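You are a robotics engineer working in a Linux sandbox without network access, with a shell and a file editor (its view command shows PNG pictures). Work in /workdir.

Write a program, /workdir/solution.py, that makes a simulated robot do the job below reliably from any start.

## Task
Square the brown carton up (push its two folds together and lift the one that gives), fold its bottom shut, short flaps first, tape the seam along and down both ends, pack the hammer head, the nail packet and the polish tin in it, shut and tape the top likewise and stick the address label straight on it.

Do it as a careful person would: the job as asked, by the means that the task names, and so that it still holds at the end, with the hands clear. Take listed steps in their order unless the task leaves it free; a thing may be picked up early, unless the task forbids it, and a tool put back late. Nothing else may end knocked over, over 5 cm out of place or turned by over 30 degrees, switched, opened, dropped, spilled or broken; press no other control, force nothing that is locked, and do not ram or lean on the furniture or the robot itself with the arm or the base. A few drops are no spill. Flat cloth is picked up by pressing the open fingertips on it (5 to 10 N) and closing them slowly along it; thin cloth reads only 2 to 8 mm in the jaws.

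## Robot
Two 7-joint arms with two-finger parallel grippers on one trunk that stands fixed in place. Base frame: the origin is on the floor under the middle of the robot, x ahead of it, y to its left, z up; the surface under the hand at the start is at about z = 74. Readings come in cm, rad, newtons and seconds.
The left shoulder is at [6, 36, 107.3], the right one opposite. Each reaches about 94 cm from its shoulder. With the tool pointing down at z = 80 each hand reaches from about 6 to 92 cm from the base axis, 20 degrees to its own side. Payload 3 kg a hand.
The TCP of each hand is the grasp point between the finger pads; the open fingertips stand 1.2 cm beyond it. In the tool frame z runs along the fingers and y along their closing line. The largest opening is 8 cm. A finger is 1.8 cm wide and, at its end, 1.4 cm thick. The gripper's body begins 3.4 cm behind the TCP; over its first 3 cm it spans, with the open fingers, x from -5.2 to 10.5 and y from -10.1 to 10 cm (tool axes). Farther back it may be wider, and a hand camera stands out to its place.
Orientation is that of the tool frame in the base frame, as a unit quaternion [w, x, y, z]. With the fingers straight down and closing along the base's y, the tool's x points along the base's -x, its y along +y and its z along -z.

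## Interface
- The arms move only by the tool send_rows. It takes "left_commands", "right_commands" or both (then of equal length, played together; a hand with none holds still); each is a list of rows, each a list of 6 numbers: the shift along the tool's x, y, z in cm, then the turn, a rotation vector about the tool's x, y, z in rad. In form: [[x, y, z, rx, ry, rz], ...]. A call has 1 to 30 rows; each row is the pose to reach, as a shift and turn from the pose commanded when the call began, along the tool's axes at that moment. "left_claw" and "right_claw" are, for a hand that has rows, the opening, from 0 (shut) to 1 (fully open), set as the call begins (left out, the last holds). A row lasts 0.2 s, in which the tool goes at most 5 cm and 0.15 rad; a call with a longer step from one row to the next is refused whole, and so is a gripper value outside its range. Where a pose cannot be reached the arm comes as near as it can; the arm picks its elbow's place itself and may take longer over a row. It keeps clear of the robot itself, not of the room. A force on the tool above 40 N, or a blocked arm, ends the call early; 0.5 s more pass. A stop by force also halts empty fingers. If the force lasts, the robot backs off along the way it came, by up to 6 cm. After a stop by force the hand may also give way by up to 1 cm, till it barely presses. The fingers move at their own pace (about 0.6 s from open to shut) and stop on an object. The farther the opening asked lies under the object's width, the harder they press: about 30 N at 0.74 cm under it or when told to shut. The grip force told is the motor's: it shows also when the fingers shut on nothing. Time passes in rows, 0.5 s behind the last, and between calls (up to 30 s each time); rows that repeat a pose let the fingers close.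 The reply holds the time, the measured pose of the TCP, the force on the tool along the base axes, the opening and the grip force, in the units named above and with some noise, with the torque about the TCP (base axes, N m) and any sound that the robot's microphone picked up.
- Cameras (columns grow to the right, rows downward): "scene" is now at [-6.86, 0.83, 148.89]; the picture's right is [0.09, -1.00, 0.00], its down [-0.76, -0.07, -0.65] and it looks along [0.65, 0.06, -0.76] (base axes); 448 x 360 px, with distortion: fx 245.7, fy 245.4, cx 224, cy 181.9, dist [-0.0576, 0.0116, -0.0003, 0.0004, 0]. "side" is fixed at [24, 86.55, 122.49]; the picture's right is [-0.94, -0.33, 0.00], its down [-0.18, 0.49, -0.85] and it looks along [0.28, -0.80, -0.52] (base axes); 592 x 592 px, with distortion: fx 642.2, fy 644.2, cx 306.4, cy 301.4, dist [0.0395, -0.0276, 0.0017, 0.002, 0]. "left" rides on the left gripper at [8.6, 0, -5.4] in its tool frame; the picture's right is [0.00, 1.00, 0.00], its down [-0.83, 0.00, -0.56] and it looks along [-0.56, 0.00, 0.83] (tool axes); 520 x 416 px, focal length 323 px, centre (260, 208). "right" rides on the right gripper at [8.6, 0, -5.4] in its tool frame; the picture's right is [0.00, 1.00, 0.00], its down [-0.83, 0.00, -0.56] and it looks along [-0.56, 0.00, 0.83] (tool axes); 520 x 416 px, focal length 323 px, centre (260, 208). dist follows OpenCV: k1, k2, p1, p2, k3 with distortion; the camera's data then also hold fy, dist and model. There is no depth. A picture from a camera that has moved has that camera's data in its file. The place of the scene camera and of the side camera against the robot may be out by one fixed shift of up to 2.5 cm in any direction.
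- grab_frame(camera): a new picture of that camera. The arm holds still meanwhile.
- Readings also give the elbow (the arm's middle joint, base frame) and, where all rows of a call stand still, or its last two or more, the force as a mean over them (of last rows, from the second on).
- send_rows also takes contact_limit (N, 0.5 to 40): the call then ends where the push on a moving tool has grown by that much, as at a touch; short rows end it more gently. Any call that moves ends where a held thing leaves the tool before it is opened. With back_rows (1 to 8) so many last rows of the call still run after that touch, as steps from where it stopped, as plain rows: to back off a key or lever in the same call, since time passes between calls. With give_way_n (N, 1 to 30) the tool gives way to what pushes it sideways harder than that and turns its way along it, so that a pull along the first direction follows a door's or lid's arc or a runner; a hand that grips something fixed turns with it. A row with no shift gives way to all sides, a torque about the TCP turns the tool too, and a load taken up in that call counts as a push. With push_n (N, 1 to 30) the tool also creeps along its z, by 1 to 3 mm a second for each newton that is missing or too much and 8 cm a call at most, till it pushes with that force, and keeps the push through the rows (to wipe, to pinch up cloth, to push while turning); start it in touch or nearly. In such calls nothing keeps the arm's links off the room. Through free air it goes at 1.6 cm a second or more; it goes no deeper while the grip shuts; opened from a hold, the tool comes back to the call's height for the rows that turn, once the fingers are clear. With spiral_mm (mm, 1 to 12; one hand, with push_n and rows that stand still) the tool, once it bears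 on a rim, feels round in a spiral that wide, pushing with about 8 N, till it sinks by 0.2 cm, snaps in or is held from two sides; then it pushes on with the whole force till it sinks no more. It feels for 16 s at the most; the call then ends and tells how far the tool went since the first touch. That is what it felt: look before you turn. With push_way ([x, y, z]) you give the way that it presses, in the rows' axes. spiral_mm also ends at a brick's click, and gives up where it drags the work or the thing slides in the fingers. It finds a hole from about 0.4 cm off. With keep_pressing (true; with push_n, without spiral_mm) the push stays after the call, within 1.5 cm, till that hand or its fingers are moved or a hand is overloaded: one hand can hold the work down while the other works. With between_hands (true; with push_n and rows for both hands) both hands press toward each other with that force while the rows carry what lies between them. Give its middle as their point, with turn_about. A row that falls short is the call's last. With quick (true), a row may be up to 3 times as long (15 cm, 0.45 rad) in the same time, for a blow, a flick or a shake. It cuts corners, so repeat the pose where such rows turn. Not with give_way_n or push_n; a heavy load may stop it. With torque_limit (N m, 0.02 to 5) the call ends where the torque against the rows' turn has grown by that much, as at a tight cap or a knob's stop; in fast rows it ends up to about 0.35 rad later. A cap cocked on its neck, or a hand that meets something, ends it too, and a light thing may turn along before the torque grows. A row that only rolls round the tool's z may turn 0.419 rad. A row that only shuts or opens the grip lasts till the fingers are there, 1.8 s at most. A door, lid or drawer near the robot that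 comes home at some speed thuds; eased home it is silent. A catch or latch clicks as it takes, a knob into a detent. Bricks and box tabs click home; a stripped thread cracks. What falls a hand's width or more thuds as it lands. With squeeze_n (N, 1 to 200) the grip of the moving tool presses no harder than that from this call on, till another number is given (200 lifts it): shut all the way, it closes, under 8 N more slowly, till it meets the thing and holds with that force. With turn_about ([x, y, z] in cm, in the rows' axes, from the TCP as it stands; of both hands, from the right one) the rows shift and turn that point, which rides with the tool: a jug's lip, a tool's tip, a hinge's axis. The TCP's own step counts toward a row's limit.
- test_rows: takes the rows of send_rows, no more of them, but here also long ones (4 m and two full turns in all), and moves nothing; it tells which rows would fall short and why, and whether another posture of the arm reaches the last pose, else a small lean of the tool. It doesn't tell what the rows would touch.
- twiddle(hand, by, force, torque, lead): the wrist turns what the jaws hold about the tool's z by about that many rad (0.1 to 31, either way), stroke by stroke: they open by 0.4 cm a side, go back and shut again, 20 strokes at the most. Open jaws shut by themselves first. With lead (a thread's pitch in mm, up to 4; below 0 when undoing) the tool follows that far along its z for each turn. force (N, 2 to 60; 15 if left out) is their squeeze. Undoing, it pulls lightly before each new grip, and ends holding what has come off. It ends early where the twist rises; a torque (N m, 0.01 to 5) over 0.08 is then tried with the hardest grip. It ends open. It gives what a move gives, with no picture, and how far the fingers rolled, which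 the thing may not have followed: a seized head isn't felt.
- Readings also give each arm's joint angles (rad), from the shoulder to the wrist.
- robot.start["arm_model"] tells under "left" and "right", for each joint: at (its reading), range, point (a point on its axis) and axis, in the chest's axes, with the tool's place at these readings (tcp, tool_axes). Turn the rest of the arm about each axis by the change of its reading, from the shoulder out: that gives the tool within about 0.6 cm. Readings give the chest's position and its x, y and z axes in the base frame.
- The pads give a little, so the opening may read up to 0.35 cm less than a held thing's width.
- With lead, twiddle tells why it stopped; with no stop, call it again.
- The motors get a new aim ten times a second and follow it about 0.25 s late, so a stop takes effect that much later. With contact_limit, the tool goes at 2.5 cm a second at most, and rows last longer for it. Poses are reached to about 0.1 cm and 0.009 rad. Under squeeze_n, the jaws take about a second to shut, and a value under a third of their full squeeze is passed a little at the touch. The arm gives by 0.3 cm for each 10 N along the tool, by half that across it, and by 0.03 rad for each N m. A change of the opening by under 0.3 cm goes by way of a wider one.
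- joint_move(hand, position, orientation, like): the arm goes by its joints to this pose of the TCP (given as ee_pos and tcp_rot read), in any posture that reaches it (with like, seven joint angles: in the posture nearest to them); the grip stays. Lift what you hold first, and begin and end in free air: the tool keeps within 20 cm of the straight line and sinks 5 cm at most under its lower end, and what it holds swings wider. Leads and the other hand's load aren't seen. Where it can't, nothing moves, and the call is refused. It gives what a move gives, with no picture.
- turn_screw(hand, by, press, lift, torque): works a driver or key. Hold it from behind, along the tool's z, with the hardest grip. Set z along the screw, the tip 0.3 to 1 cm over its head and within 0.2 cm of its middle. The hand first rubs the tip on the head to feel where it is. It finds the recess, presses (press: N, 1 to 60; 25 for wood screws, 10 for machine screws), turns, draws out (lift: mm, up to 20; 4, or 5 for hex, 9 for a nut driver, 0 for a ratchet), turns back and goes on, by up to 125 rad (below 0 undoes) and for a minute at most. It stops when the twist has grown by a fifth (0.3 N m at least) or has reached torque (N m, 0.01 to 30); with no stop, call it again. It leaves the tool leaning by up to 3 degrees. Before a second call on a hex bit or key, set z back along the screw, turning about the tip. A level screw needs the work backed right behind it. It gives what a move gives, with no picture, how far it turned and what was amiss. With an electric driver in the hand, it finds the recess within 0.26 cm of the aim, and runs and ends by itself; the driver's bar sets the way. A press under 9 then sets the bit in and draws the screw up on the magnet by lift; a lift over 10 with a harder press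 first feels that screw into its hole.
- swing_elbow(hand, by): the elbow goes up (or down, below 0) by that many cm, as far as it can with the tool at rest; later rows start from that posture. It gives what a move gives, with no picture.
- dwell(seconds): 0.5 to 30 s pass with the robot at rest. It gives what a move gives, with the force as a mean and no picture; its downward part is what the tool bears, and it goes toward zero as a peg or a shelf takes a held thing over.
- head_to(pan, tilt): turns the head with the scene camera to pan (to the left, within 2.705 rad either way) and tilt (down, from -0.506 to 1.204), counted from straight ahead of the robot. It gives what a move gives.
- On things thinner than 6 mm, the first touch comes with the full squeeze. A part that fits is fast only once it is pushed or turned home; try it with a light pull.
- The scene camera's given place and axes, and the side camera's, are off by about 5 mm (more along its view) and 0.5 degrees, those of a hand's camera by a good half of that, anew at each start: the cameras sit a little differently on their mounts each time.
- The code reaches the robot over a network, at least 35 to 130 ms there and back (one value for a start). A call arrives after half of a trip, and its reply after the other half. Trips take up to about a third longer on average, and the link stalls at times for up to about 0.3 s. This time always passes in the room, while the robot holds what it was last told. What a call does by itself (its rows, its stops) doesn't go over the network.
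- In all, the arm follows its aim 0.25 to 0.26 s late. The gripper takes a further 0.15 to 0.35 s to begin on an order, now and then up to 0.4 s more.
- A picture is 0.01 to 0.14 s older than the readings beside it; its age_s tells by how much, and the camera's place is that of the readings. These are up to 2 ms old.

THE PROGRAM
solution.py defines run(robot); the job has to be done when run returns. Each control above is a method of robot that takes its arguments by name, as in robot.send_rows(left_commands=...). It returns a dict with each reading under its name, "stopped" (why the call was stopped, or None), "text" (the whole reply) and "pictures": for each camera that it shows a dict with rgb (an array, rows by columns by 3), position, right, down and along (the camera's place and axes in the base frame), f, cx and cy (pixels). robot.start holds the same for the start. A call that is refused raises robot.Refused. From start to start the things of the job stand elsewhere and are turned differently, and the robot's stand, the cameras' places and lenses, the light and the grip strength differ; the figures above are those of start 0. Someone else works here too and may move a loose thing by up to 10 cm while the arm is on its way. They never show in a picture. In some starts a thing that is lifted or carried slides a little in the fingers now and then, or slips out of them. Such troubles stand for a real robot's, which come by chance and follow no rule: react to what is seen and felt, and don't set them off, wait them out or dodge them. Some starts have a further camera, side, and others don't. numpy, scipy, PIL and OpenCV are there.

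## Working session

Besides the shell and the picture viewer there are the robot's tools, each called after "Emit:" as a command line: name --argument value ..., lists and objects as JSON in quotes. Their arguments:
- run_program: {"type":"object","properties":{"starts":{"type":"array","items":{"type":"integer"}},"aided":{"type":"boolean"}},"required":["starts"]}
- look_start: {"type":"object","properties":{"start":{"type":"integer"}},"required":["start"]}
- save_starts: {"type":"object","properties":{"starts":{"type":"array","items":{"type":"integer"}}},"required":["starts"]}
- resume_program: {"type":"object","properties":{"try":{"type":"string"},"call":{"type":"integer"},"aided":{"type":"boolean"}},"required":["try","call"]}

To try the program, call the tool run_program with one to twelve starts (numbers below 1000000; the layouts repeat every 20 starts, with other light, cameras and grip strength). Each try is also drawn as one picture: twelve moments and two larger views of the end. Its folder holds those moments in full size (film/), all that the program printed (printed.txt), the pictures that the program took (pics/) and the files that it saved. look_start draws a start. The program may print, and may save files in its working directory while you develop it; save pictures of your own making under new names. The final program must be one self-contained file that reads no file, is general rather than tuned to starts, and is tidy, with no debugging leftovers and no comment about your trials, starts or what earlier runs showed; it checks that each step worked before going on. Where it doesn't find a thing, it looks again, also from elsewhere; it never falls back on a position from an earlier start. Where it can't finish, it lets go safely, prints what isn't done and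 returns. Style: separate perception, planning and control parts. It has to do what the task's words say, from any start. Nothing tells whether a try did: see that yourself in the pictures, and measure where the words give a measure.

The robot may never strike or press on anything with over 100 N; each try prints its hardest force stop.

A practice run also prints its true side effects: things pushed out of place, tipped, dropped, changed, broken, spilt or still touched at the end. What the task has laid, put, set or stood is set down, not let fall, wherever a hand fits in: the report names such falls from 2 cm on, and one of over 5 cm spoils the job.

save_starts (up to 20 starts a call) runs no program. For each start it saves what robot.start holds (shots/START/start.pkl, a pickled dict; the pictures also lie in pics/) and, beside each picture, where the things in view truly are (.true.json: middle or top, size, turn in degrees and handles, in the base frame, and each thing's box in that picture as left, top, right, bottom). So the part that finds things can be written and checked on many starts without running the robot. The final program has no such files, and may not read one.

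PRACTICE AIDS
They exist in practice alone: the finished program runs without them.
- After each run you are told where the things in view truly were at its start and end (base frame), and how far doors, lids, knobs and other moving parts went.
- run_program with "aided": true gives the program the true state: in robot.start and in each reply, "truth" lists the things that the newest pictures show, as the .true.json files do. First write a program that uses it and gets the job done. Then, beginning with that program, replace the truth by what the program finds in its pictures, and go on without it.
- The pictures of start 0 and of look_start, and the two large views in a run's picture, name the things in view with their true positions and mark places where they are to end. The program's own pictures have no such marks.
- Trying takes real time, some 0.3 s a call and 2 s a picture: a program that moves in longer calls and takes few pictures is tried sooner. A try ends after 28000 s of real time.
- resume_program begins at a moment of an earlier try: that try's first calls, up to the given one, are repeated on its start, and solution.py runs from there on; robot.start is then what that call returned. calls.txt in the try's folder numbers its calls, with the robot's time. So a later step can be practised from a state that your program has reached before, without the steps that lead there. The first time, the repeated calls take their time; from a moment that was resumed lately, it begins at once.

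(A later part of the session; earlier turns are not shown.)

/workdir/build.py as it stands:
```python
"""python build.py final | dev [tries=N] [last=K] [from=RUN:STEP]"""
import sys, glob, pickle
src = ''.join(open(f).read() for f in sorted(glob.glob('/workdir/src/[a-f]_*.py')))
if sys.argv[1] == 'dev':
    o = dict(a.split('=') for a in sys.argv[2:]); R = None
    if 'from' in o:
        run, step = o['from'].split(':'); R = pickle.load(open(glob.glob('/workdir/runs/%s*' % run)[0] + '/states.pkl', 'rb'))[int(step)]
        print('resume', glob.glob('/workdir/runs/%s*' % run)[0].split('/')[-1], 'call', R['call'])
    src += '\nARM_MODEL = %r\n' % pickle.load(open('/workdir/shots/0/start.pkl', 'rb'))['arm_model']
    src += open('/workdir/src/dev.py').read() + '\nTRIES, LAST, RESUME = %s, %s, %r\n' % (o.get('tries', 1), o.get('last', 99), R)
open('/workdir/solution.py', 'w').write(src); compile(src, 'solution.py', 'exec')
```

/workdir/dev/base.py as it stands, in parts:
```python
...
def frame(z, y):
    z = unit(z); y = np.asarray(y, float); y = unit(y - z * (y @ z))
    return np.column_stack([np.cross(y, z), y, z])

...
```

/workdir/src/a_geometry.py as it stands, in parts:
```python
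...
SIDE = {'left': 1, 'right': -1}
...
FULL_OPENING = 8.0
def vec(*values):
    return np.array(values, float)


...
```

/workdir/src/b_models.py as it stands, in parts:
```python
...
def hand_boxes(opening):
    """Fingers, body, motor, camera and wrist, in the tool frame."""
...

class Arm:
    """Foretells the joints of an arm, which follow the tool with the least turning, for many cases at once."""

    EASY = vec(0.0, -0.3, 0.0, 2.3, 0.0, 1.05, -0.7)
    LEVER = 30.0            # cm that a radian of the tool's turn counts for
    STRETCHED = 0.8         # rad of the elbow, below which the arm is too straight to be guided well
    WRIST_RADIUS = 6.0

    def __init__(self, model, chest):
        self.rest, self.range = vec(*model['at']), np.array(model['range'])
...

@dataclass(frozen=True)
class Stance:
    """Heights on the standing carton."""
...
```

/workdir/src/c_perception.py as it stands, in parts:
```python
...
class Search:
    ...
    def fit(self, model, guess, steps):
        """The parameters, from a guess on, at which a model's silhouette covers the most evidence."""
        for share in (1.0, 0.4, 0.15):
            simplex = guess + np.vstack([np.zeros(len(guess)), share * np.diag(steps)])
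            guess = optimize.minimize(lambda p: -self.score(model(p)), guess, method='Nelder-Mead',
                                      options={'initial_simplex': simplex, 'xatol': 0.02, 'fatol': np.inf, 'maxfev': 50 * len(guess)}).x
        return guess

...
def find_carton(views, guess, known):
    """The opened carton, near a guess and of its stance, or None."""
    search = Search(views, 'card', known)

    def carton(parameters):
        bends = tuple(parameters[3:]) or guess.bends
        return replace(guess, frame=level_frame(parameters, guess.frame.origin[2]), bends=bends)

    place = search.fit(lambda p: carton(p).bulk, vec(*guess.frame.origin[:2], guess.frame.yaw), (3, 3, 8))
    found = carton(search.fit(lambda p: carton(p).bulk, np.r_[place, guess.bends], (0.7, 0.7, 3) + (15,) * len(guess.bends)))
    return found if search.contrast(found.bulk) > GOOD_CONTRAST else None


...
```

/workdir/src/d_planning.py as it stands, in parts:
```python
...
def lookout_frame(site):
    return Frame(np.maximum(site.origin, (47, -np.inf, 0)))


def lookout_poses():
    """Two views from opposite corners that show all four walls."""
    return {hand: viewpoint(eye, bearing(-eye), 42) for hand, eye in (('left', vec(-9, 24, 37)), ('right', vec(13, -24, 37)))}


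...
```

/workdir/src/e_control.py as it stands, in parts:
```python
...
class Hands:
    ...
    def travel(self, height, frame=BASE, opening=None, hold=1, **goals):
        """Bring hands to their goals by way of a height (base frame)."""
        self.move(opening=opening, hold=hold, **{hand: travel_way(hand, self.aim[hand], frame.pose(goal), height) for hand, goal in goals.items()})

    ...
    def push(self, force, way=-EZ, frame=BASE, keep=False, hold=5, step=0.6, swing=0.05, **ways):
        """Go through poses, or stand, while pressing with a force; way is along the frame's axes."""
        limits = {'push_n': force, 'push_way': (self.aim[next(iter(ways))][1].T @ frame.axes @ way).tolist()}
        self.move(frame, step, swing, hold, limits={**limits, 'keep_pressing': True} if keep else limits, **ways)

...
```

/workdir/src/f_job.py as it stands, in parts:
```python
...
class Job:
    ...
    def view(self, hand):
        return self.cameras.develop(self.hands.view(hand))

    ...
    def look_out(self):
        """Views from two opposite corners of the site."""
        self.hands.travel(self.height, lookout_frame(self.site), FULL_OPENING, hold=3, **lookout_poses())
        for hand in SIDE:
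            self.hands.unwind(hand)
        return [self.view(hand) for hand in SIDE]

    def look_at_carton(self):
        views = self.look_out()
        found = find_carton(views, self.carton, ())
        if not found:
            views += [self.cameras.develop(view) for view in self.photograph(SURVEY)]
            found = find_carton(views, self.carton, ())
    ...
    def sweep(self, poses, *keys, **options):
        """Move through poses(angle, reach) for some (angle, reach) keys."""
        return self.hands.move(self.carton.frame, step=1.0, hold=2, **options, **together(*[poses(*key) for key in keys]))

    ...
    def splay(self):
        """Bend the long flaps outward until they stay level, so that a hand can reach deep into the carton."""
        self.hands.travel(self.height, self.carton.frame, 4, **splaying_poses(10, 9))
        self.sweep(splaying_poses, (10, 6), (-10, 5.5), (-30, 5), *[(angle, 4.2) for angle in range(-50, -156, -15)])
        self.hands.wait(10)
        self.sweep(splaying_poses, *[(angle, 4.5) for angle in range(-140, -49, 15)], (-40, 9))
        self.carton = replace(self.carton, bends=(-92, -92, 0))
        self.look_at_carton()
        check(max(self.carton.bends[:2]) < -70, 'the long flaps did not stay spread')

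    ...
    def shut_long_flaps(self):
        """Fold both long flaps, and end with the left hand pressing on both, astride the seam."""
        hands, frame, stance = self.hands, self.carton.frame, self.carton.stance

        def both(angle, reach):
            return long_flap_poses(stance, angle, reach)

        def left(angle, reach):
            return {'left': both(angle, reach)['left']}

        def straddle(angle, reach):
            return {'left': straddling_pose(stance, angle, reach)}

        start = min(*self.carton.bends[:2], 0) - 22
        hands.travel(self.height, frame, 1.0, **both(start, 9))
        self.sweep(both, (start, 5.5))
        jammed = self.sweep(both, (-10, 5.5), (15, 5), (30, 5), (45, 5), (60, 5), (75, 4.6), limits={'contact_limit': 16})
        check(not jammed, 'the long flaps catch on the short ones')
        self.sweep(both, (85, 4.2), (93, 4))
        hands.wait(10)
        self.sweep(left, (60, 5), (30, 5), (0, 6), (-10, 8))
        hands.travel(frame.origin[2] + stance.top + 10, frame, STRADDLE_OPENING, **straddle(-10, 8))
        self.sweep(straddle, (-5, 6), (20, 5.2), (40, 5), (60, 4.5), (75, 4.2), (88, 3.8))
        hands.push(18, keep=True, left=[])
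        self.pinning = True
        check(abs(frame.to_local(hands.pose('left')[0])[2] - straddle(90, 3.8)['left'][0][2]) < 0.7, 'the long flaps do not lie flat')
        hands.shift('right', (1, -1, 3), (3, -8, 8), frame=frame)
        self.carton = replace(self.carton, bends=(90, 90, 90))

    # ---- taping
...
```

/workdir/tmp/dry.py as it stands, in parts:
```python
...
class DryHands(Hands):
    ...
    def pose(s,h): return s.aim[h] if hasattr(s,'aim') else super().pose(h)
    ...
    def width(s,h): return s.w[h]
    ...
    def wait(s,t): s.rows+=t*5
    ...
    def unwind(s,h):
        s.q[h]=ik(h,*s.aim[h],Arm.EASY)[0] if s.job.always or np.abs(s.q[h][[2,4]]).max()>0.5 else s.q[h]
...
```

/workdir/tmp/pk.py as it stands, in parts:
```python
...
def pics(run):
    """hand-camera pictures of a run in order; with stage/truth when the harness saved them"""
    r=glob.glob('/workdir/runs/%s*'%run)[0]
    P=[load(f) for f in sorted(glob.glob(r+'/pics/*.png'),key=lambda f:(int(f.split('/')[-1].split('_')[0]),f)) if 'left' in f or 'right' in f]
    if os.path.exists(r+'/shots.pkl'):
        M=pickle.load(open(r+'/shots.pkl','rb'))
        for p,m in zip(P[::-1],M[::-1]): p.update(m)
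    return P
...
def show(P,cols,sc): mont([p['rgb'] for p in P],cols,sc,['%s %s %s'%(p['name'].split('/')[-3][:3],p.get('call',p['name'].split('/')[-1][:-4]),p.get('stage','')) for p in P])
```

```bash
cd /workdir && python -c "
import sys; sys.path.insert(0,'tmp')
from pk import *
for r in ('049_start0','049_start3'):
    P=pics(r)
    for p in P[-9:]:
        T=p.get('truth',{})
        print(r,p.get('call'),p['cam'],{k.replace('brown carton','bc'):(v.get('centre'),v.get('yaw')) for k,v in T.items() if 'carton' in k and 'flap' not in k})
P=pics('049_start3')[-4:]
show(P,2,1.4)
"; cat runs/049_start3/calls.txt | sed -n 80,135p | cut -c1-60 | awk '{printf "%s | ", $0} END{print ""}' | cut -c1-2500
```

```text
049_start0 80 right {'bc': ([52.9, 5.8, 85.6], 3.0), 'bc inside': (None, 3.0), 'bc back wall': ([53.0, 20.2, 85.6], None), 'bc right wall': ([63.1, 13.5, 85.6], None), 'bc left wall': ([42.8, 12.6, 85.6], None)}
049_start0 92 right {'bc': ([53.4, 5.1, 85.6], 6.0), 'bc inside': (None, 6.0), 'bc left wall': ([42.8, 11.3, 85.6], None), 'bc back wall': ([52.5, 19.5, 85.6], None)}
049_start0 94 right {'bc': ([53.4, 5.1, 85.6], 6.0), 'bc inside': (None, 6.0), 'bc left wall': ([42.8, 11.3, 85.6], None), 'bc back wall': ([52.6, 19.5, 85.6], None), 'bc right wall': ([63.1, 13.3, 85.6], None)}
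049_start0 97 right {'bc': ([53.4, 5.1, 85.6], 6.0), 'bc inside': (None, 6.0), 'bc left wall': ([42.9, 11.3, 85.6], None), 'bc back wall': ([52.6, 19.5, 85.6], None)}
049_start0 99 right {'bc': ([53.4, 5.1, 85.6], 6.0), 'bc inside': (None, 6.0), 'bc left wall': ([42.9, 11.3, 85.6], None), 'bc back wall': ([52.6, 19.5, 85.6], None)}
049_start0 140 left {'bc': ([53.4, 5.3, 85.6], 6.0), 'bc inside': (None, 6.0), 'bc back wall': ([52.5, 19.6, 85.6], None), 'bc right wall': ([63.1, 13.5, 85.6], None), 'bc left wall': ([42.8, 11.4, 85.6], None)}
049_start0 141 right {'bc': ([53.4, 5.3, 85.6], 6.0), 'bc inside': (None, 6.0), 'bc back wall': ([52.5, 19.6, 85.6], None), 'bc right wall': ([63.1, 13.5, 85.6], None), 'bc left wall': ([42.8, 11.4, 85.6], None)}
049_start0 143 right {'bc': ([53.4, 5.3, 85.6], 6.0), 'bc inside': (None, 6.0), 'bc right wall': ([63.1, 13.5, 85.6], None), 'bc back wall': ([52.5, 19.6, 85.6], None), 'bc left wall': ([42.8, 11.4, 85.6], None)}
049_start0 145 right {'bc': ([53.4, 5.3, 85.6], 6.0), 'bc inside': (None, 6.0), 'bc left wall': ([42.8, 11.4, 85.6], None), 'bc back wall': ([52.5, 19.6, 85.6], None), 'bc right wall': ([63.1, 13.5, 85.6], None)}
049_start3 71 left {'bc': ([41.6, 3.3, 85.6], -97.0), 'bc inside': (None, -97.0), 'bc right wall': ([47.5, -7.7, 85.6], None), 'bc back wall': ([55.8, 1.6, 85.6], None), 'bc left wall': ([49.9, 12.6, 85.6], None)}
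049_start3 72 right {'bc': ([41.6, 3.3, 85.6], -97.0), 'bc inside': (None, -97.0), 'bc right wall': ([47.5, -7.7, 85.6], None), 'bc back wall': ([55.8, 1.6, 85.6], None), 'bc left wall': ([49.9, 12.6, 85.6], None)}
049_start3 80 left {'bc': ([50.8, -0.9, 85.6], -5.0), 'bc inside': (None, -5.0), 'bc back wall': ([52.7, 13.4, 85.6], None), 'bc right wall': ([61.9, 5.4, 85.6], None), 'bc left wall': ([41.6, 7.1, 85.6], None)}
049_start3 81 right {'bc': ([50.8, -0.9, 85.6], -5.0), 'bc inside': (None, -5.0), 'bc back wall': ([52.7, 13.4, 85.6], None), 'bc right wall': ([61.9, 5.4, 85.6], None), 'bc left wall': ([41.6, 7.1, 85.6], None)}
049_start3 93 right {'bc': ([51.6, -1.7, 85.6], 1.0), 'bc inside': (None, 1.0), 'bc left wall': ([41.6, 5.4, 85.6], None), 'bc back wall': ([51.9, 12.7, 85.6], None), 'bc right wall': ([62.0, 5.6, 85.6], None)}
049_start3 134 left {'bc': ([51.6, -1.5, 85.6], 1.0), 'bc inside': (None, 1.0), 'bc back wall': ([52.0, 12.9, 85.6], None), 'bc right wall': ([62.0, 5.8, 85.6], None), 'bc left wall': ([41.6, 5.6, 85.6], None)}
049_start3 135 right {'bc': ([51.6, -1.5, 85.6], 1.0), 'bc inside': (None, 1.0), 'bc back wall': ([52.0, 12.9, 85.6], None), 'bc right wall': ([62.0, 5.8, 85.6], None), 'bc left wall': ([41.6, 5.6, 85.6], None)}
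049_start3 137 right {'bc': ([51.6, -1.5, 85.6], 1.0), 'bc inside': (None, 1.0), 'bc right wall': ([62.0, 5.8, 85.6], None), 'bc back wall': ([52.0, 12.9, 85.6], None), 'bc left wall': ([41.6, 5.6, 85.6], None)}
049_start3 139 right {'bc': ([51.6, -1.5, 85.6], 1.0), 'bc inside': (None, 1.0), 'bc left wall': ([41.6, 5.6, 85.6], None), 'bc back wall': ([52.0, 12.9, 85.6], None), 'bc right wall': ([62.0, 5.8, 85.6], None)}
80 257.0 s grab_frame | 81 257.1 s grab_frame | 82 261.0 s send_rows | 83 262.8 s send_rows | 84 267.7 s send_rows | 85 269.1 s send_rows | 86 279.8 s dwell | 87 283.6 s send_rows | 88 287.3 s send_rows | 89 290.9 s send_rows | 90 292.5 s send_rows | 91 294.7 s send_rows | 92 298.8 s send_rows | 93 298.9 s grab_frame | 94 301.1 s send_rows | 95 303.8 s send_rows | 96 306.0 s send_rows | 97 308.2 s send_rows | 98 314.9 s send_rows | 99 317.1 s send_rows | 100 318.9 s send_rows | 101 321.2 s send_rows | 102 322.8 s send_rows | 103 324.4 s send_rows | 104 326.1 s send_rows | 105 328.3 s send_rows | 106 331.4 s send_rows | 107 334.4 s send_rows | 108 336.2 s send_rows | 109 338.1 s send_rows | 110 340.3 s send_rows | 111 342.6 s send_rows | 112 348.2 s send_rows | 113 349.9 s send_rows | 114 356.3 s send_rows | 115 363.0 s send_rows | 116 364.2 s send_rows | 117 370.9 s send_rows | 118 372.3 s send_rows | 119 373.7 s send_rows | 120 375.4 s send_rows | 121 377.2 s send_rows | 122 379.6 s send_rows | 123 381.3 s send_rows | 124 383.7 s send_rows | 125 386.4 s send_rows | 126 388.8 s send_rows | 127 392.2 s send_rows | 128 397.3 s send_rows | 129 399.5 s send_rows | 130 401.1 s send_rows | 131 402.7 s send_rows | 132 403.7 s send_rows | 133 410.3 s send_rows | 134 410.4 s grab_frame | 135 410.6 s grab_frame | 
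```

View /workdir/tmp/m.png

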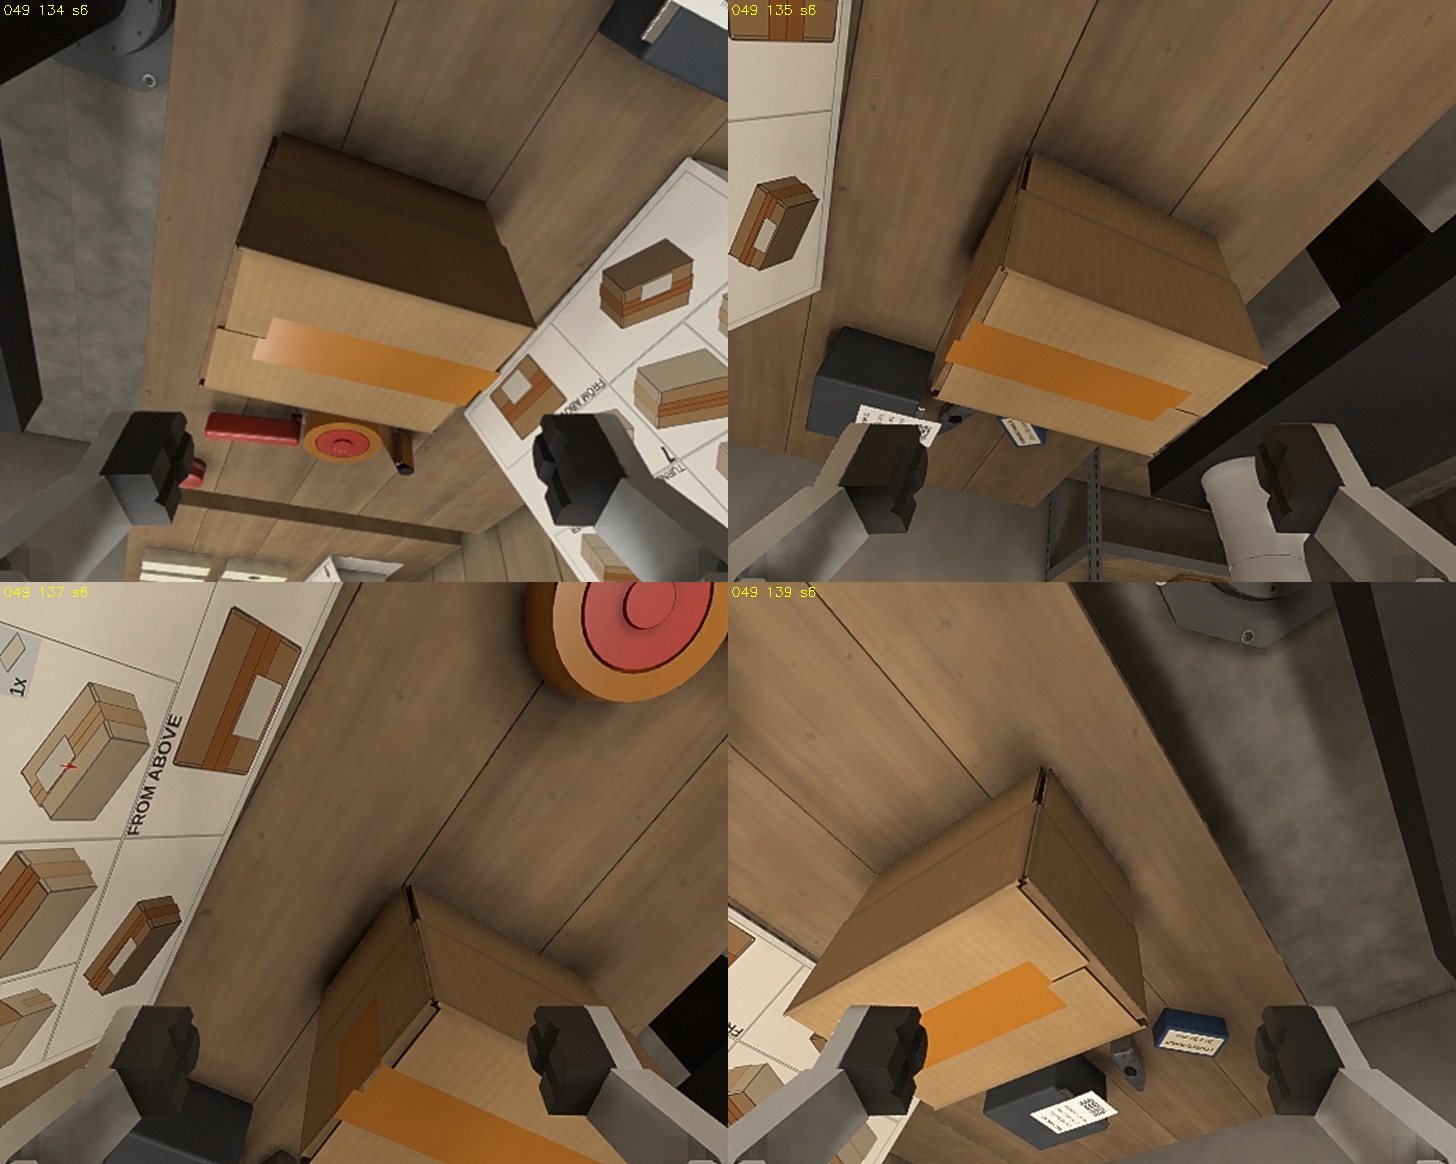

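```bash
cd /workdir && cp -r src bak/src_049
python - <<'E'
import re
def sub(f,a,b):
    s=open(f).read(); assert s.count(a)==1,(f,a,s.count(a)); open(f,'w').write(s.replace(a,b))
F='src/f_job.py'
sub(F,'''        """Views from two opposite corners of the site."""
        self.hands.travel(self.height, lookout_frame(self.site), FULL_OPENING, hold=3, **lookout_poses())
        for hand in SIDE:
            self.hands.unwind(hand)
        return [self.view(hand) for hand in SIDE]

    def look_at_carton(self):
        views = self.look_out()
        found = find_carton(views, self.carton, ())
        if not found:
''','''        """Views from opposite corners of the site, by the hands that are free."""
        poses = {hand: pose for hand, pose in lookout_poses().items() if hand == 'right' or not self.pinning}
        self.hands.travel(self.height, lookout_frame(self.site), FULL_OPENING, hold=3, **poses)
        for hand in poses:
            self.hands.unwind(hand)
        return [self.view(hand) for hand in poses]

    def look_at_carton(self):
        views = self.look_out()
        found = find_carton(views, self.carton, hand_parts(self.hands.pose('left'), self.hands.width('left')) if self.pinning else ())
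        if not found and not self.pinning:
''')
sub(F,'''        hands.wait(10)
        self.sweep(left, (60, 5)''','''        hands.wait(10)
        hands.push(12, keep=True, right=[])
        self.sweep(left, (60, 5)''')
sub(F,'''        self.carton = replace(self.carton, bends=(90, 90, 90))
''','''        self.carton = replace(self.carton, bends=SHUT)
        self.look_at_carton()
''')
sub('src/b_models.py','''class Arm:
''','''def hand_parts(pose, opening):
    return [pose[0] + part @ pose[1].T for part in hand_boxes(opening)]


class Arm:
''')
sub('src/b_models.py','''@dataclass(frozen=True)
class Stance:''','''SHUT = (90, 90, 90)


@dataclass(frozen=True)
class Stance:''')
sub('src/c_perception.py','''    place = search.fit(lambda p: carton(p).bulk, vec(*guess.frame.origin[:2], guess.frame.yaw), (3, 3, 8))
    found = carton(search.fit(lambda p: carton(p).bulk, np.r_[place, guess.bends], (0.7, 0.7, 3) + (15,) * len(guess.bends)))
''','''    place = search.fit(lambda p: carton(p).bulk, vec(*guess.frame.origin[:2], guess.frame.yaw), (3, 3, 8))
    loose = () if guess.bends == SHUT else guess.bends
    found = carton(search.fit(lambda p: carton(p).bulk, np.r_[place, loose], (0.7, 0.7, 3) + (15,) * len(loose)))
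''')
E
cat tmp/dry.py
```

```text
"""kinematic dry run of the Job with ideal perception: joint margins and clearances per step"""
exec(open('/workdir/tmp/post.py').read())
LAY=pickle.load(open('/workdir/tmp/layouts.pkl','rb')); S0=pickle.load(open('/workdir/shots/0/start.pkl','rb'))
TH={t.name:t for t in (HAMMER,PACKET,TIN,GUN,FEEDER,LEAFLET,FLAT)}
def check(c,complaint): pass
def segdist(a,b,c,d):
    t=np.linspace(0,1,7)[:,None]; A=a+(b-a)*t; B=c+(d-c)*t; return np.linalg.norm(A[:,None]-B[None],axis=2).min()
class Bot: start=S0; Refused=ValueError
class DryHands(Hands):
    def __init__(s,robot):
        super().__init__(robot); s.q={h:vec(*S0[h+'_joint angles']) for h in SIDE}; s.w={h:8. for h in SIDE}; s.rec={}; s.tag=''; s.rows=0; s.clear=True; s.trace=[]
    def note(s,key,v,extra=''):
        r=s.rec.setdefault(s.tag,{})
        if v<r.get(key,(99,))[0]: r[key]=(v,extra,s.where())
    def where(s):
        f=sys._getframe()
        while f and not isinstance(f.f_locals.get('self'),Job): f=f.f_back
        if f.f_code.co_name in ('sweep','roll'): f=f.f_back
        return '%s:%d'%(f.f_code.co_name,f.f_lineno-f.f_code.co_firstlineno)
    def pose(s,h): return s.aim[h] if hasattr(s,'aim') else super().pose(h)
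    def force(s,h): return s.job.carton.frame.axes@vec(5.2,0,0) if s.job.held and s.job.carton and s.job.roller()[2]<s.job.carton.stance.top else np.zeros(3)
    def width(s,h): return s.w[h]
    def heard(s,x): return 'cut' if abs(s.aim['right'][1][2,0])>cos(42) else ''
    def wait(s,t): s.rows+=t*5
    def view(s,h): return None
    def unwind(s,h):
        s.q[h]=ik(h,*s.aim[h],Arm.EASY)[0] if s.job.always or np.abs(s.q[h][[2,4]]).max()>0.5 else s.q[h]
    def move(s,frame=BASE,step=4.5,swing=0.14,hold=1,opening=None,limits=None,**ways):
        W={h:[frame.pose(p) for p in w] for h,w in ways.items()}
        s.rows+=len(next(iter(s._paths(W,step,swing,hold).values())))+3
        paths=s._paths(W,3.0,0.12,1)
        for h in ways:
            if opening is not None: s.w[h]=opening
        fixed=Obstacles([p for t,F in s.job.places.items() if t in (LEAFLET,FEEDER) or t is GUN and not s.job.gunning for p in F.place(t.bulk)])
        for k in range(len(next(iter(paths.values())))):
            for h in paths:
                s.aim[h]=paths[h][k]; q=globals()['step'](h,s.q[h],s.aim[h],2); m=margin(q); s.note(h[0].upper(),m.min(),'j%d%s'%(m.argmin()+1,'+' if q[m.argmin()]>RG[m.argmin()].mean() else '-'))
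                if m.min()<-0.4: q=ik(h,*s.aim[h],Arm.EASY)[0]
                s.q[h]=q; s.trace.append((s.tag,h,q))
            if s.clear and k%2==0:
                B={h:[s.aim[h][0]+b@s.aim[h][1].T for b in hand_boxes(s.w[h])] for h in SIDE}
                if np.linalg.norm(s.aim['left'][0]-s.aim['right'][0])<38: s.note('hands',Obstacles(B['left']).clearance(hand_points(s.aim['right'],s.w['right'])))
                for h in paths: s.note('fixed',fixed.clearance(hand_points(s.aim[h],s.w[h])),h[0])
                if s.job.held and s.job.gunning: s.note('gun',fixed.clearance(s.aim['right'][0]+(cloud(GUN.bulk)-GUN_GRIP)@upright()@s.aim['right'][1].T))
                L={h:fkj(h,s.q[h])[3] for h in SIDE}; ch={h:[L[h][1],L[h][3],L[h][5],L[h][6],s.aim[h][0]-8*s.aim[h][1][:,2]] for h in SIDE}
                s.note('arms',min(segdist(a,b,c,d) for a,b in zip(ch['left'],ch['left'][1:]) for c,d in zip(ch['right'],ch['right'][1:]))-12)
                for h in paths: s.note('links',min(fixed.clearance(np.linspace(ch[h][1],ch[h][2],5)),fixed.clearance(np.array(ch[h][2:4])),ch[h][2][2]-74,ch[h][3][2]-74)-6,h[0])
        return False
class DryJob(Job):
    always=False; gunning=False
    def view(s,h): return None
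    def survey(self):
        self.photograph(SURVEY); P=LAY[self.k]; d=P['d']
        self.places={TH[n]:Frame(vec(*P[n][0],74),P[n][1]) for n in TH}; self.table=np.float32(box((33.5+d[0],103+d[0]),(-50+d[1],66+d[1]),(0,))[[0,1,3,2],None,:2])
    def find_again(s,t,v): return s.places[t]
    def look_at_carton(self): self.look_out(); return []
    def take(s,t,*a): s.gunning=t is GUN; super().take(t,*a)
    def look_out(s): r=super().look_out(); s.gunning=False; return r
    def choose_site(s,*a): super().choose_site(*a); s.sites=getattr(s,'sites','')+fs(s.site)
    def drag(s,item,good): a=s.places[item]; super().drag(item,good); s.sites+=' drag %s %.0f '%(item.name,a.gap(s.places[item]))
def measure_tape(*a): return 1,(4,4)
def find_thing(*a): return Frame(np.zeros(3))
def dry(k,J=DryJob,clear=True,first=0,last=99):
    j=J(Bot); j.k=k; j.hands=DryHands(Bot); j.hands.job=j; j.hands.clear=clear
    for i,(n,st) in enumerate(j.steps()):
        if i>last or 0<i<first: continue
        j.hands.tag='s%d'%i
        try: st()
        except Exception as e: print('  EXC',n,repr(e)); break
    return j
LIMITS=dict(L=0.12,R=0.12,hands=1.0,fixed=1.0,gun=1.0,arms=0.5,links=0.5)
def report(j):
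    print(j.k,LAY[j.k]['d'].round(),'site',j.sites,'t=%ds'%(j.hands.rows/5))
    for t,r in j.hands.rec.items():
        o=['%s %.2f %s %s'%(k,*v) for k,v in r.items() if v[0]<LIMITS[k]]
        if o: print('   ',t,' | '.join(o))
if __name__=='__main__':
    for k in map(int,sys.argv[1:]): report(dry(k))
```

```bash
cd /workdir && python build.py dev && timeout 300 python tmp/dry.py 0 2>&1 | tail -12
```

```text
0 [0. 0.] site (43.0,14.0,-5.0) drag nail packet 9 (53.0,13.0,2.5) drag hammer head 3  t=794s
    s6 hands 0.94  tape_seam:5
    s10 fixed 0.91 l take:2
    s13 hands 0.94  tape_seam:5
    s14 fixed -0.10 l label:7 | links -1.11 l label:6
```

Emit:
run_program --starts '[0,3,5]' --aided true

```text
start 0: the program ran to its end; ended at 485 s after 167 calls; force stops 0; side effects: none; picture: runs/050_start0/film.png
truly, at the start (base frame, cm): brown carton middle [51.0, 19.0, 74.2], turned -90.0 degrees; hammer head middle [41.1, 45.2, 75.5], turned -103.0 degrees; brown carton inside top [47.0, 19.0, 81.3], turned -90.0 degrees; nail packet middle [50.7, 35.5, 75.4], turned -49.0 degrees; polish tin middle [45.3, -30.5, 75.6], turned -61.0 degrees; address label middle [61.3, 43.0, 81.5], turned -90.0 degrees; brown carton back top flap middle [59.1, 5.0, 75.1], turned to 0.0 degrees (shut 90.0, open 0.0); brown carton back wall middle [51.0, 5.0, 75.1], turned to 178.0 degrees (shut 90.0, open 0.0); red tape gun middle [57.4, -16.6, 76.9], turned 10.0 degrees; brown carton back bottom flap middle [42.9, 5.0, 75.1], turned to 0.0 degrees (shut 90.0, open 0.0); brown carton front top flap middle [59.1, 19.0, 74.2], turned to 0.0 degrees (shut 90.0, open 0.0); brown carton left top flap middle [58.7, 22.0, 74.8], turned to 0.0 degrees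 (shut 90.0, open 0.0); brown carton left wall middle [51.0, 22.0, 74.8], turned to 2.0 degrees (shut 90.0, open 0.0); brown carton left bottom flap middle [43.3, 22.0, 74.8], turned to 0.0 degrees (shut 90.0, open 0.0); brown carton front bottom flap middle [42.9, 19.0, 74.2], turned to 0.0 degrees (shut 90.0, open 0.0); label feeder middle [65.1, 43.0, 77.7], turned -90.0 degrees
truly, at the end (base frame, cm): brown carton middle [53.8, 5.8, 78.7], turned -177.0 degrees; hammer head middle [41.1, 45.2, 75.5], turned -103.0 degrees; brown carton inside top [53.4, 13.0, 74.8], turned -177.0 degrees; nail packet middle [48.4, 44.1, 75.4], turned -49.0 degrees; polish tin middle [45.3, -30.5, 75.6], turned -61.0 degrees; address label middle [61.3, 43.0, 81.5], turned -90.0 degrees; brown carton left top flap middle [63.3, 13.5, 86.5], turned to 0.0 degrees (shut 90.0, open 0.0); brown carton back top flap middle [52.3, 23.7, 83.0], turned to -95.1 degrees (shut 90.0, open 0.0); brown carton front top flap middle [54.0, 2.3, 83.0], turned to -94.6 degrees (shut 90.0, open 0.0); red tape gun middle [57.6, -16.5, 76.9], turned 10.0 degrees; brown carton left wall middle [63.3, 13.5, 78.7], turned to 87.7 degrees (shut 90.0, open 0.0); brown carton back wall middle [52.5, 20.1, 78.7], turned to 92.3 degrees (shut 90.0, open 0.0); brown carton right top flap middle [43.0, 12.4, 86.5], turned to 0.0 degrees (shut 90.0, open 0.0); label feeder middle [65.1, 43.0, 77.7], turned -90.0 degrees; leaflet middle [85.9, 12.0, 87.3], turned -90.0 degrees; brown carton left bottom flap middle [59.7, 13.2, 74.7], turned to 92.9 degrees (shut 90.0, open 0.0)
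truly, parts that move: brown carton back top flap turns from 90 (shut) to 0 (open) degrees: 0 at the start, -157 to 1.3 on the way, -95.1 at the end; brown carton back wall turns from 90 (shut) to 0 (open) degrees: 178 at the start, 45 to 178 on the way, 92.3 at the end; brown carton back bottom flap turns from 90 (shut) to 0 (open) degrees: 0 at the start, -0.1 to 90.6 on the way, 90.3 at the end; brown carton front top flap turns from 90 (shut) to 0 (open) degrees: 0 at the start, -156.3 to 1.2 on the way, -94.6 at the end; brown carton left top flap turns from 90 (shut) to 0 (open) degrees: 0 at the start, 0 to 0 on the way, 0 at the end; brown carton left wall turns from 90 (shut) to 0 (open) degrees: 2 at the start, 2 to 135 on the way, 87.7 at the end; brown carton left bottom flap turns from 90 (shut) to 0 (open) degrees: 0 at the start, 0 to 157.7 on the way, 92.9 at the end; brown carton front bottom flap turns from 90 (shut) to 0 (open) degrees: 0 at the start, 0 to 90.5 on the way, 90.3 at the end
tape 1.0 [np.float64(4.5), np.float64(4.5)]
call 167, spread the long top flaps: the carton does not look as it should

start 3: the program ran to its end; ended at 461 s after 154 calls; force stops 1, the hardest at 40 N; side effects: order carton left is still touched; order carton left top is still touched; picture: runs/050_start3/film.png
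truly, at the start (base frame, cm): brown carton middle [53.9, 8.7, 74.2], turned -58.0 degrees; hammer head middle [56.1, 37.5, 75.5], turned 76.0 degrees; brown carton inside top [50.5, 6.6, 81.3], turned -58.0 degrees; nail packet middle [43.3, 29.8, 75.4], turned -48.0 degrees; polish tin middle [42.1, -49.7, 75.6], turned -179.0 degrees; address label middle [62.7, 34.2, 81.5], turned -90.0 degrees; label feeder middle [66.5, 34.3, 77.7], turned -90.0 degrees; brown carton left top flap middle [58.8, 15.3, 74.8], turned to 0.0 degrees (shut 90.0, open 0.0); brown carton back bottom flap middle [54.3, -7.5, 75.1], turned to 0.0 degrees (shut 90.0, open 0.0); brown carton right bottom flap middle [56.3, -9.8, 74.4], turned to -0.0 degrees (shut 90.0, open 0.0); brown carton front top flap middle [60.8, 13.0, 74.2], turned to 0.0 degrees (shut 90.0, open 0.0); brown carton back wall middle [61.3, -3.2, 75.1], turned to 178.0 degrees (shut 90.0, open 0.0); brown carton left wall middle [52.3, 11.2, 74.8], turned to 2.0 degrees (shut 90.0, open 0.0); red tape gun middle [57.4, -26.6, 76.9], turned 10.0 degrees; brown carton right wall middle [62.9, -5.8, 74.4], turned to 2.0 degrees (shut 90.0, open 0.0); brown carton front bottom flap middle [47.0, 4.4, 74.2], turned to 0.0 degrees (shut 90.0, open 0.0)
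truly, at the end (base frame, cm): brown carton middle [46.9, -1.1, 84.3], turned 87.0 degrees; hammer head middle [56.1, 37.5, 75.5], turned 76.0 degrees; brown carton inside top [51.1, 5.9, 84.6], turned 87.0 degrees; nail packet middle [46.9, 35.9, 75.4], turned -49.0 degrees; polish tin middle [42.1, -49.7, 75.6], turned -179.0 degrees; address label middle [62.7, 34.2, 81.5], turned -90.0 degrees; brown carton left wall middle [47.2, 5.7, 94.5], turned to 87.6 degrees (shut 90.0, open 0.0); brown carton left top flap middle [39.4, 5.9, 94.4], turned to 1.6 degrees (shut 90.0, open 0.0); brown carton left bottom flap middle [51.1, 5.5, 91.0], turned to 94.2 degrees (shut 90.0, open 0.0); brown carton back wall middle [47.4, 13.3, 84.4], turned to 92.4 degrees (shut 90.0, open 0.0); brown carton back top flap middle [39.3, 13.5, 84.4], turned to 0.6 degrees (shut 90.0, open 0.0); brown carton front top flap middle [38.8, -0.8, 84.3], turned to 0.2 degrees (shut 90.0, open 0.0); brown carton front bottom flap middle [51.6, 2.3, 84.5], turned to 90.4 degrees (shut 90.0, open 0.0); brown carton back bottom flap middle [51.9, 9.5, 84.2], turned to 90.3 degrees (shut 90.0, open 0.0); brown carton right bottom flap middle [51.2, 6.3, 77.7], turned to 93.8 degrees (shut 90.0, open 0.0); brown carton right wall middle [47.2, 6.5, 74.2], turned to 87.6 degrees (shut 90.0, open 0.0)
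truly, parts that move: brown carton left top flap turns from 90 (shut) to 0 (open) degrees: 0 at the start, 0 to 1.6 on the way, 1.6 at the end; brown carton back bottom flap turns from 90 (shut) to 0 (open) degrees: 0 at the start, -0.1 to 90.5 on the way, 90.3 at the end; brown carton right bottom flap turns from 90 (shut) to 0 (open) degrees: -0 at the start, -0 to 156.5 on the way, 93.8 at the end; brown carton front top flap turns from 90 (shut) to 0 (open) degrees: 0 at the start, 0 to 0.7 on the way, 0.2 at the end; brown carton back wall turns from 90 (shut) to 0 (open) degrees: 178 at the start, 45 to 178 on the way, 92.4 at the end; brown carton left wall turns from 90 (shut) to 0 (open) degrees: 2 at the start, 2 to 135 on the way, 87.6 at the end; brown carton right wall turns from 90 (shut) to 0 (open) degrees: 2 at the start, 2 to 135 on the way, 87.6 at the end; brown carton front bottom flap turns from 90 (shut) to 0 (open) degrees: 0 at the start, 0 to 90.5 on the way, 90.4 at the end
tape 1.0 [np.float64(4.5), np.float64(4.5)]
call 154, spread the long top flaps: a move was stopped (stopped in row 9 (left hand): the force on the tool passed its limit at 40 N (the readings are from after the stop); the commanded pose is now the measured one)

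start 5: the program ran to its end; ended at 291 s after 92 calls; force stops 0; side effects: order carton back bottom is still touched; order carton front bottom is still touched; picture: runs/050_start5/film.png
truly, at the start (base frame, cm): brown carton middle [56.0, 24.0, 74.2], turned -90.0 degrees; hammer head middle [73.4, 35.5, 75.5], turned -160.0 degrees; brown carton inside top [52.0, 24.0, 81.3], turned -90.0 degrees; nail packet middle [56.1, 49.8, 75.4], turned 142.0 degrees; polish tin middle [55.4, -30.3, 75.6], turned -51.0 degrees; address label middle [66.3, 48.0, 81.5], turned -90.0 degrees; brown carton left bottom flap middle [48.2, 27.0, 74.8], turned to 0.0 degrees (shut 90.0, open 0.0); brown carton back bottom flap middle [47.9, 10.0, 75.1], turned to 0.0 degrees (shut 90.0, open 0.0); brown carton front bottom flap middle [47.9, 24.0, 74.2], turned to 0.0 degrees (shut 90.0, open 0.0); brown carton left wall middle [56.0, 27.0, 74.8], turned to 2.0 degrees (shut 90.0, open 0.0); brown carton back wall middle [56.0, 10.0, 75.1], turned to 178.0 degrees (shut 90.0, open 0.0); label feeder middle [70.1, 48.0, 77.7], turned -90.0 degrees; brown carton left top flap middle [63.7, 27.0, 74.8], turned to 0.0 degrees (shut 90.0, open 0.0); brown carton back top flap middle [64.1, 10.0, 75.1], turned to 0.0 degrees (shut 90.0, open 0.0); brown carton front top flap middle [64.1, 24.0, 74.2], turned to 0.0 degrees (shut 90.0, open 0.0); red tape gun middle [62.4, -11.6, 76.9], turned 10.0 degrees
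truly, at the end (base frame, cm): brown carton middle [54.8, 9.4, 85.6], turned 8.0 degrees; hammer head middle [73.4, 35.5, 75.5], turned -160.0 degrees; nail packet middle [56.1, 49.8, 75.4], turned 142.0 degrees; polish tin middle [55.4, -30.3, 75.6], turned -51.0 degrees; address label middle [66.3, 48.0, 81.5], turned -90.0 degrees; brown carton left bottom flap middle [47.6, 15.6, 89.5], turned to 94.6 degrees (shut 90.0, open 0.0); brown carton left wall middle [44.1, 15.3, 85.6], turned to 87.5 degrees (shut 90.0, open 0.0); brown carton back bottom flap middle [54.0, 20.2, 90.2], turned to 90.5 degrees (shut 90.0, open 0.0); brown carton front bottom flap middle [54.4, 13.0, 90.2], turned to 90.5 degrees (shut 90.0, open 0.0); brown carton back wall middle [53.5, 23.7, 85.6], turned to 92.5 degrees (shut 90.0, open 0.0); brown carton right bottom flap middle [60.7, 17.6, 89.3], turned to 97.7 degrees (shut 90.0, open 0.0); brown carton left top flap middle [44.1, 15.3, 77.9], turned to 0.0 degrees (shut 90.0, open 0.0); brown carton back top flap middle [53.5, 23.7, 77.5], turned to 0.6 degrees (shut 90.0, open 0.0); brown carton front top flap middle [54.8, 9.5, 77.5], turned to 0.3 degrees (shut 90.0, open 0.0); brown carton right top flap middle [64.3, 17.9, 77.9], turned to 0.0 degrees (shut 90.0, open 0.0); red tape gun middle [60.7, -15.7, 76.9], turned 21.0 degrees
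truly, parts that move: brown carton left bottom flap turns from 90 (shut) to 0 (open) degrees: 0 at the start, 0 to 155.9 on the way, 94.6 at the end; brown carton back bottom flap turns from 90 (shut) to 0 (open) degrees: 0 at the start, -0.3 to 90.5 on the way, 90.5 at the end; brown carton front bottom flap turns from 90 (shut) to 0 (open) degrees: 0 at the start, 0 to 90.5 on the way, 90.5 at the end; brown carton left wall turns from 90 (shut) to 0 (open) degrees: 2 at the start, 2 to 135 on the way, 87.5 at the end; brown carton back wall turns from 90 (shut) to 0 (open) degrees: 178 at the start, 45 to 178 on the way, 92.5 at the end; brown carton left top flap turns from 90 (shut) to 0 (open) degrees: 0 at the start, 0 to 0 on the way, 0 at the end; brown carton back top flap turns from 90 (shut) to 0 (open) degrees: 0 at the start, 0 to 1.2 on the way, 0.6 at the end; brown carton front top flap turns from 90 (shut) to 0 (open) degrees: 0 at the start, -0.2 to 1.4 on the way, 0.3 at the end
call 92, shut and tape the bottom: a move was stopped (stopped in row 8 (right hand): the held thing left the tool; the commanded pose is now the measured one)
```

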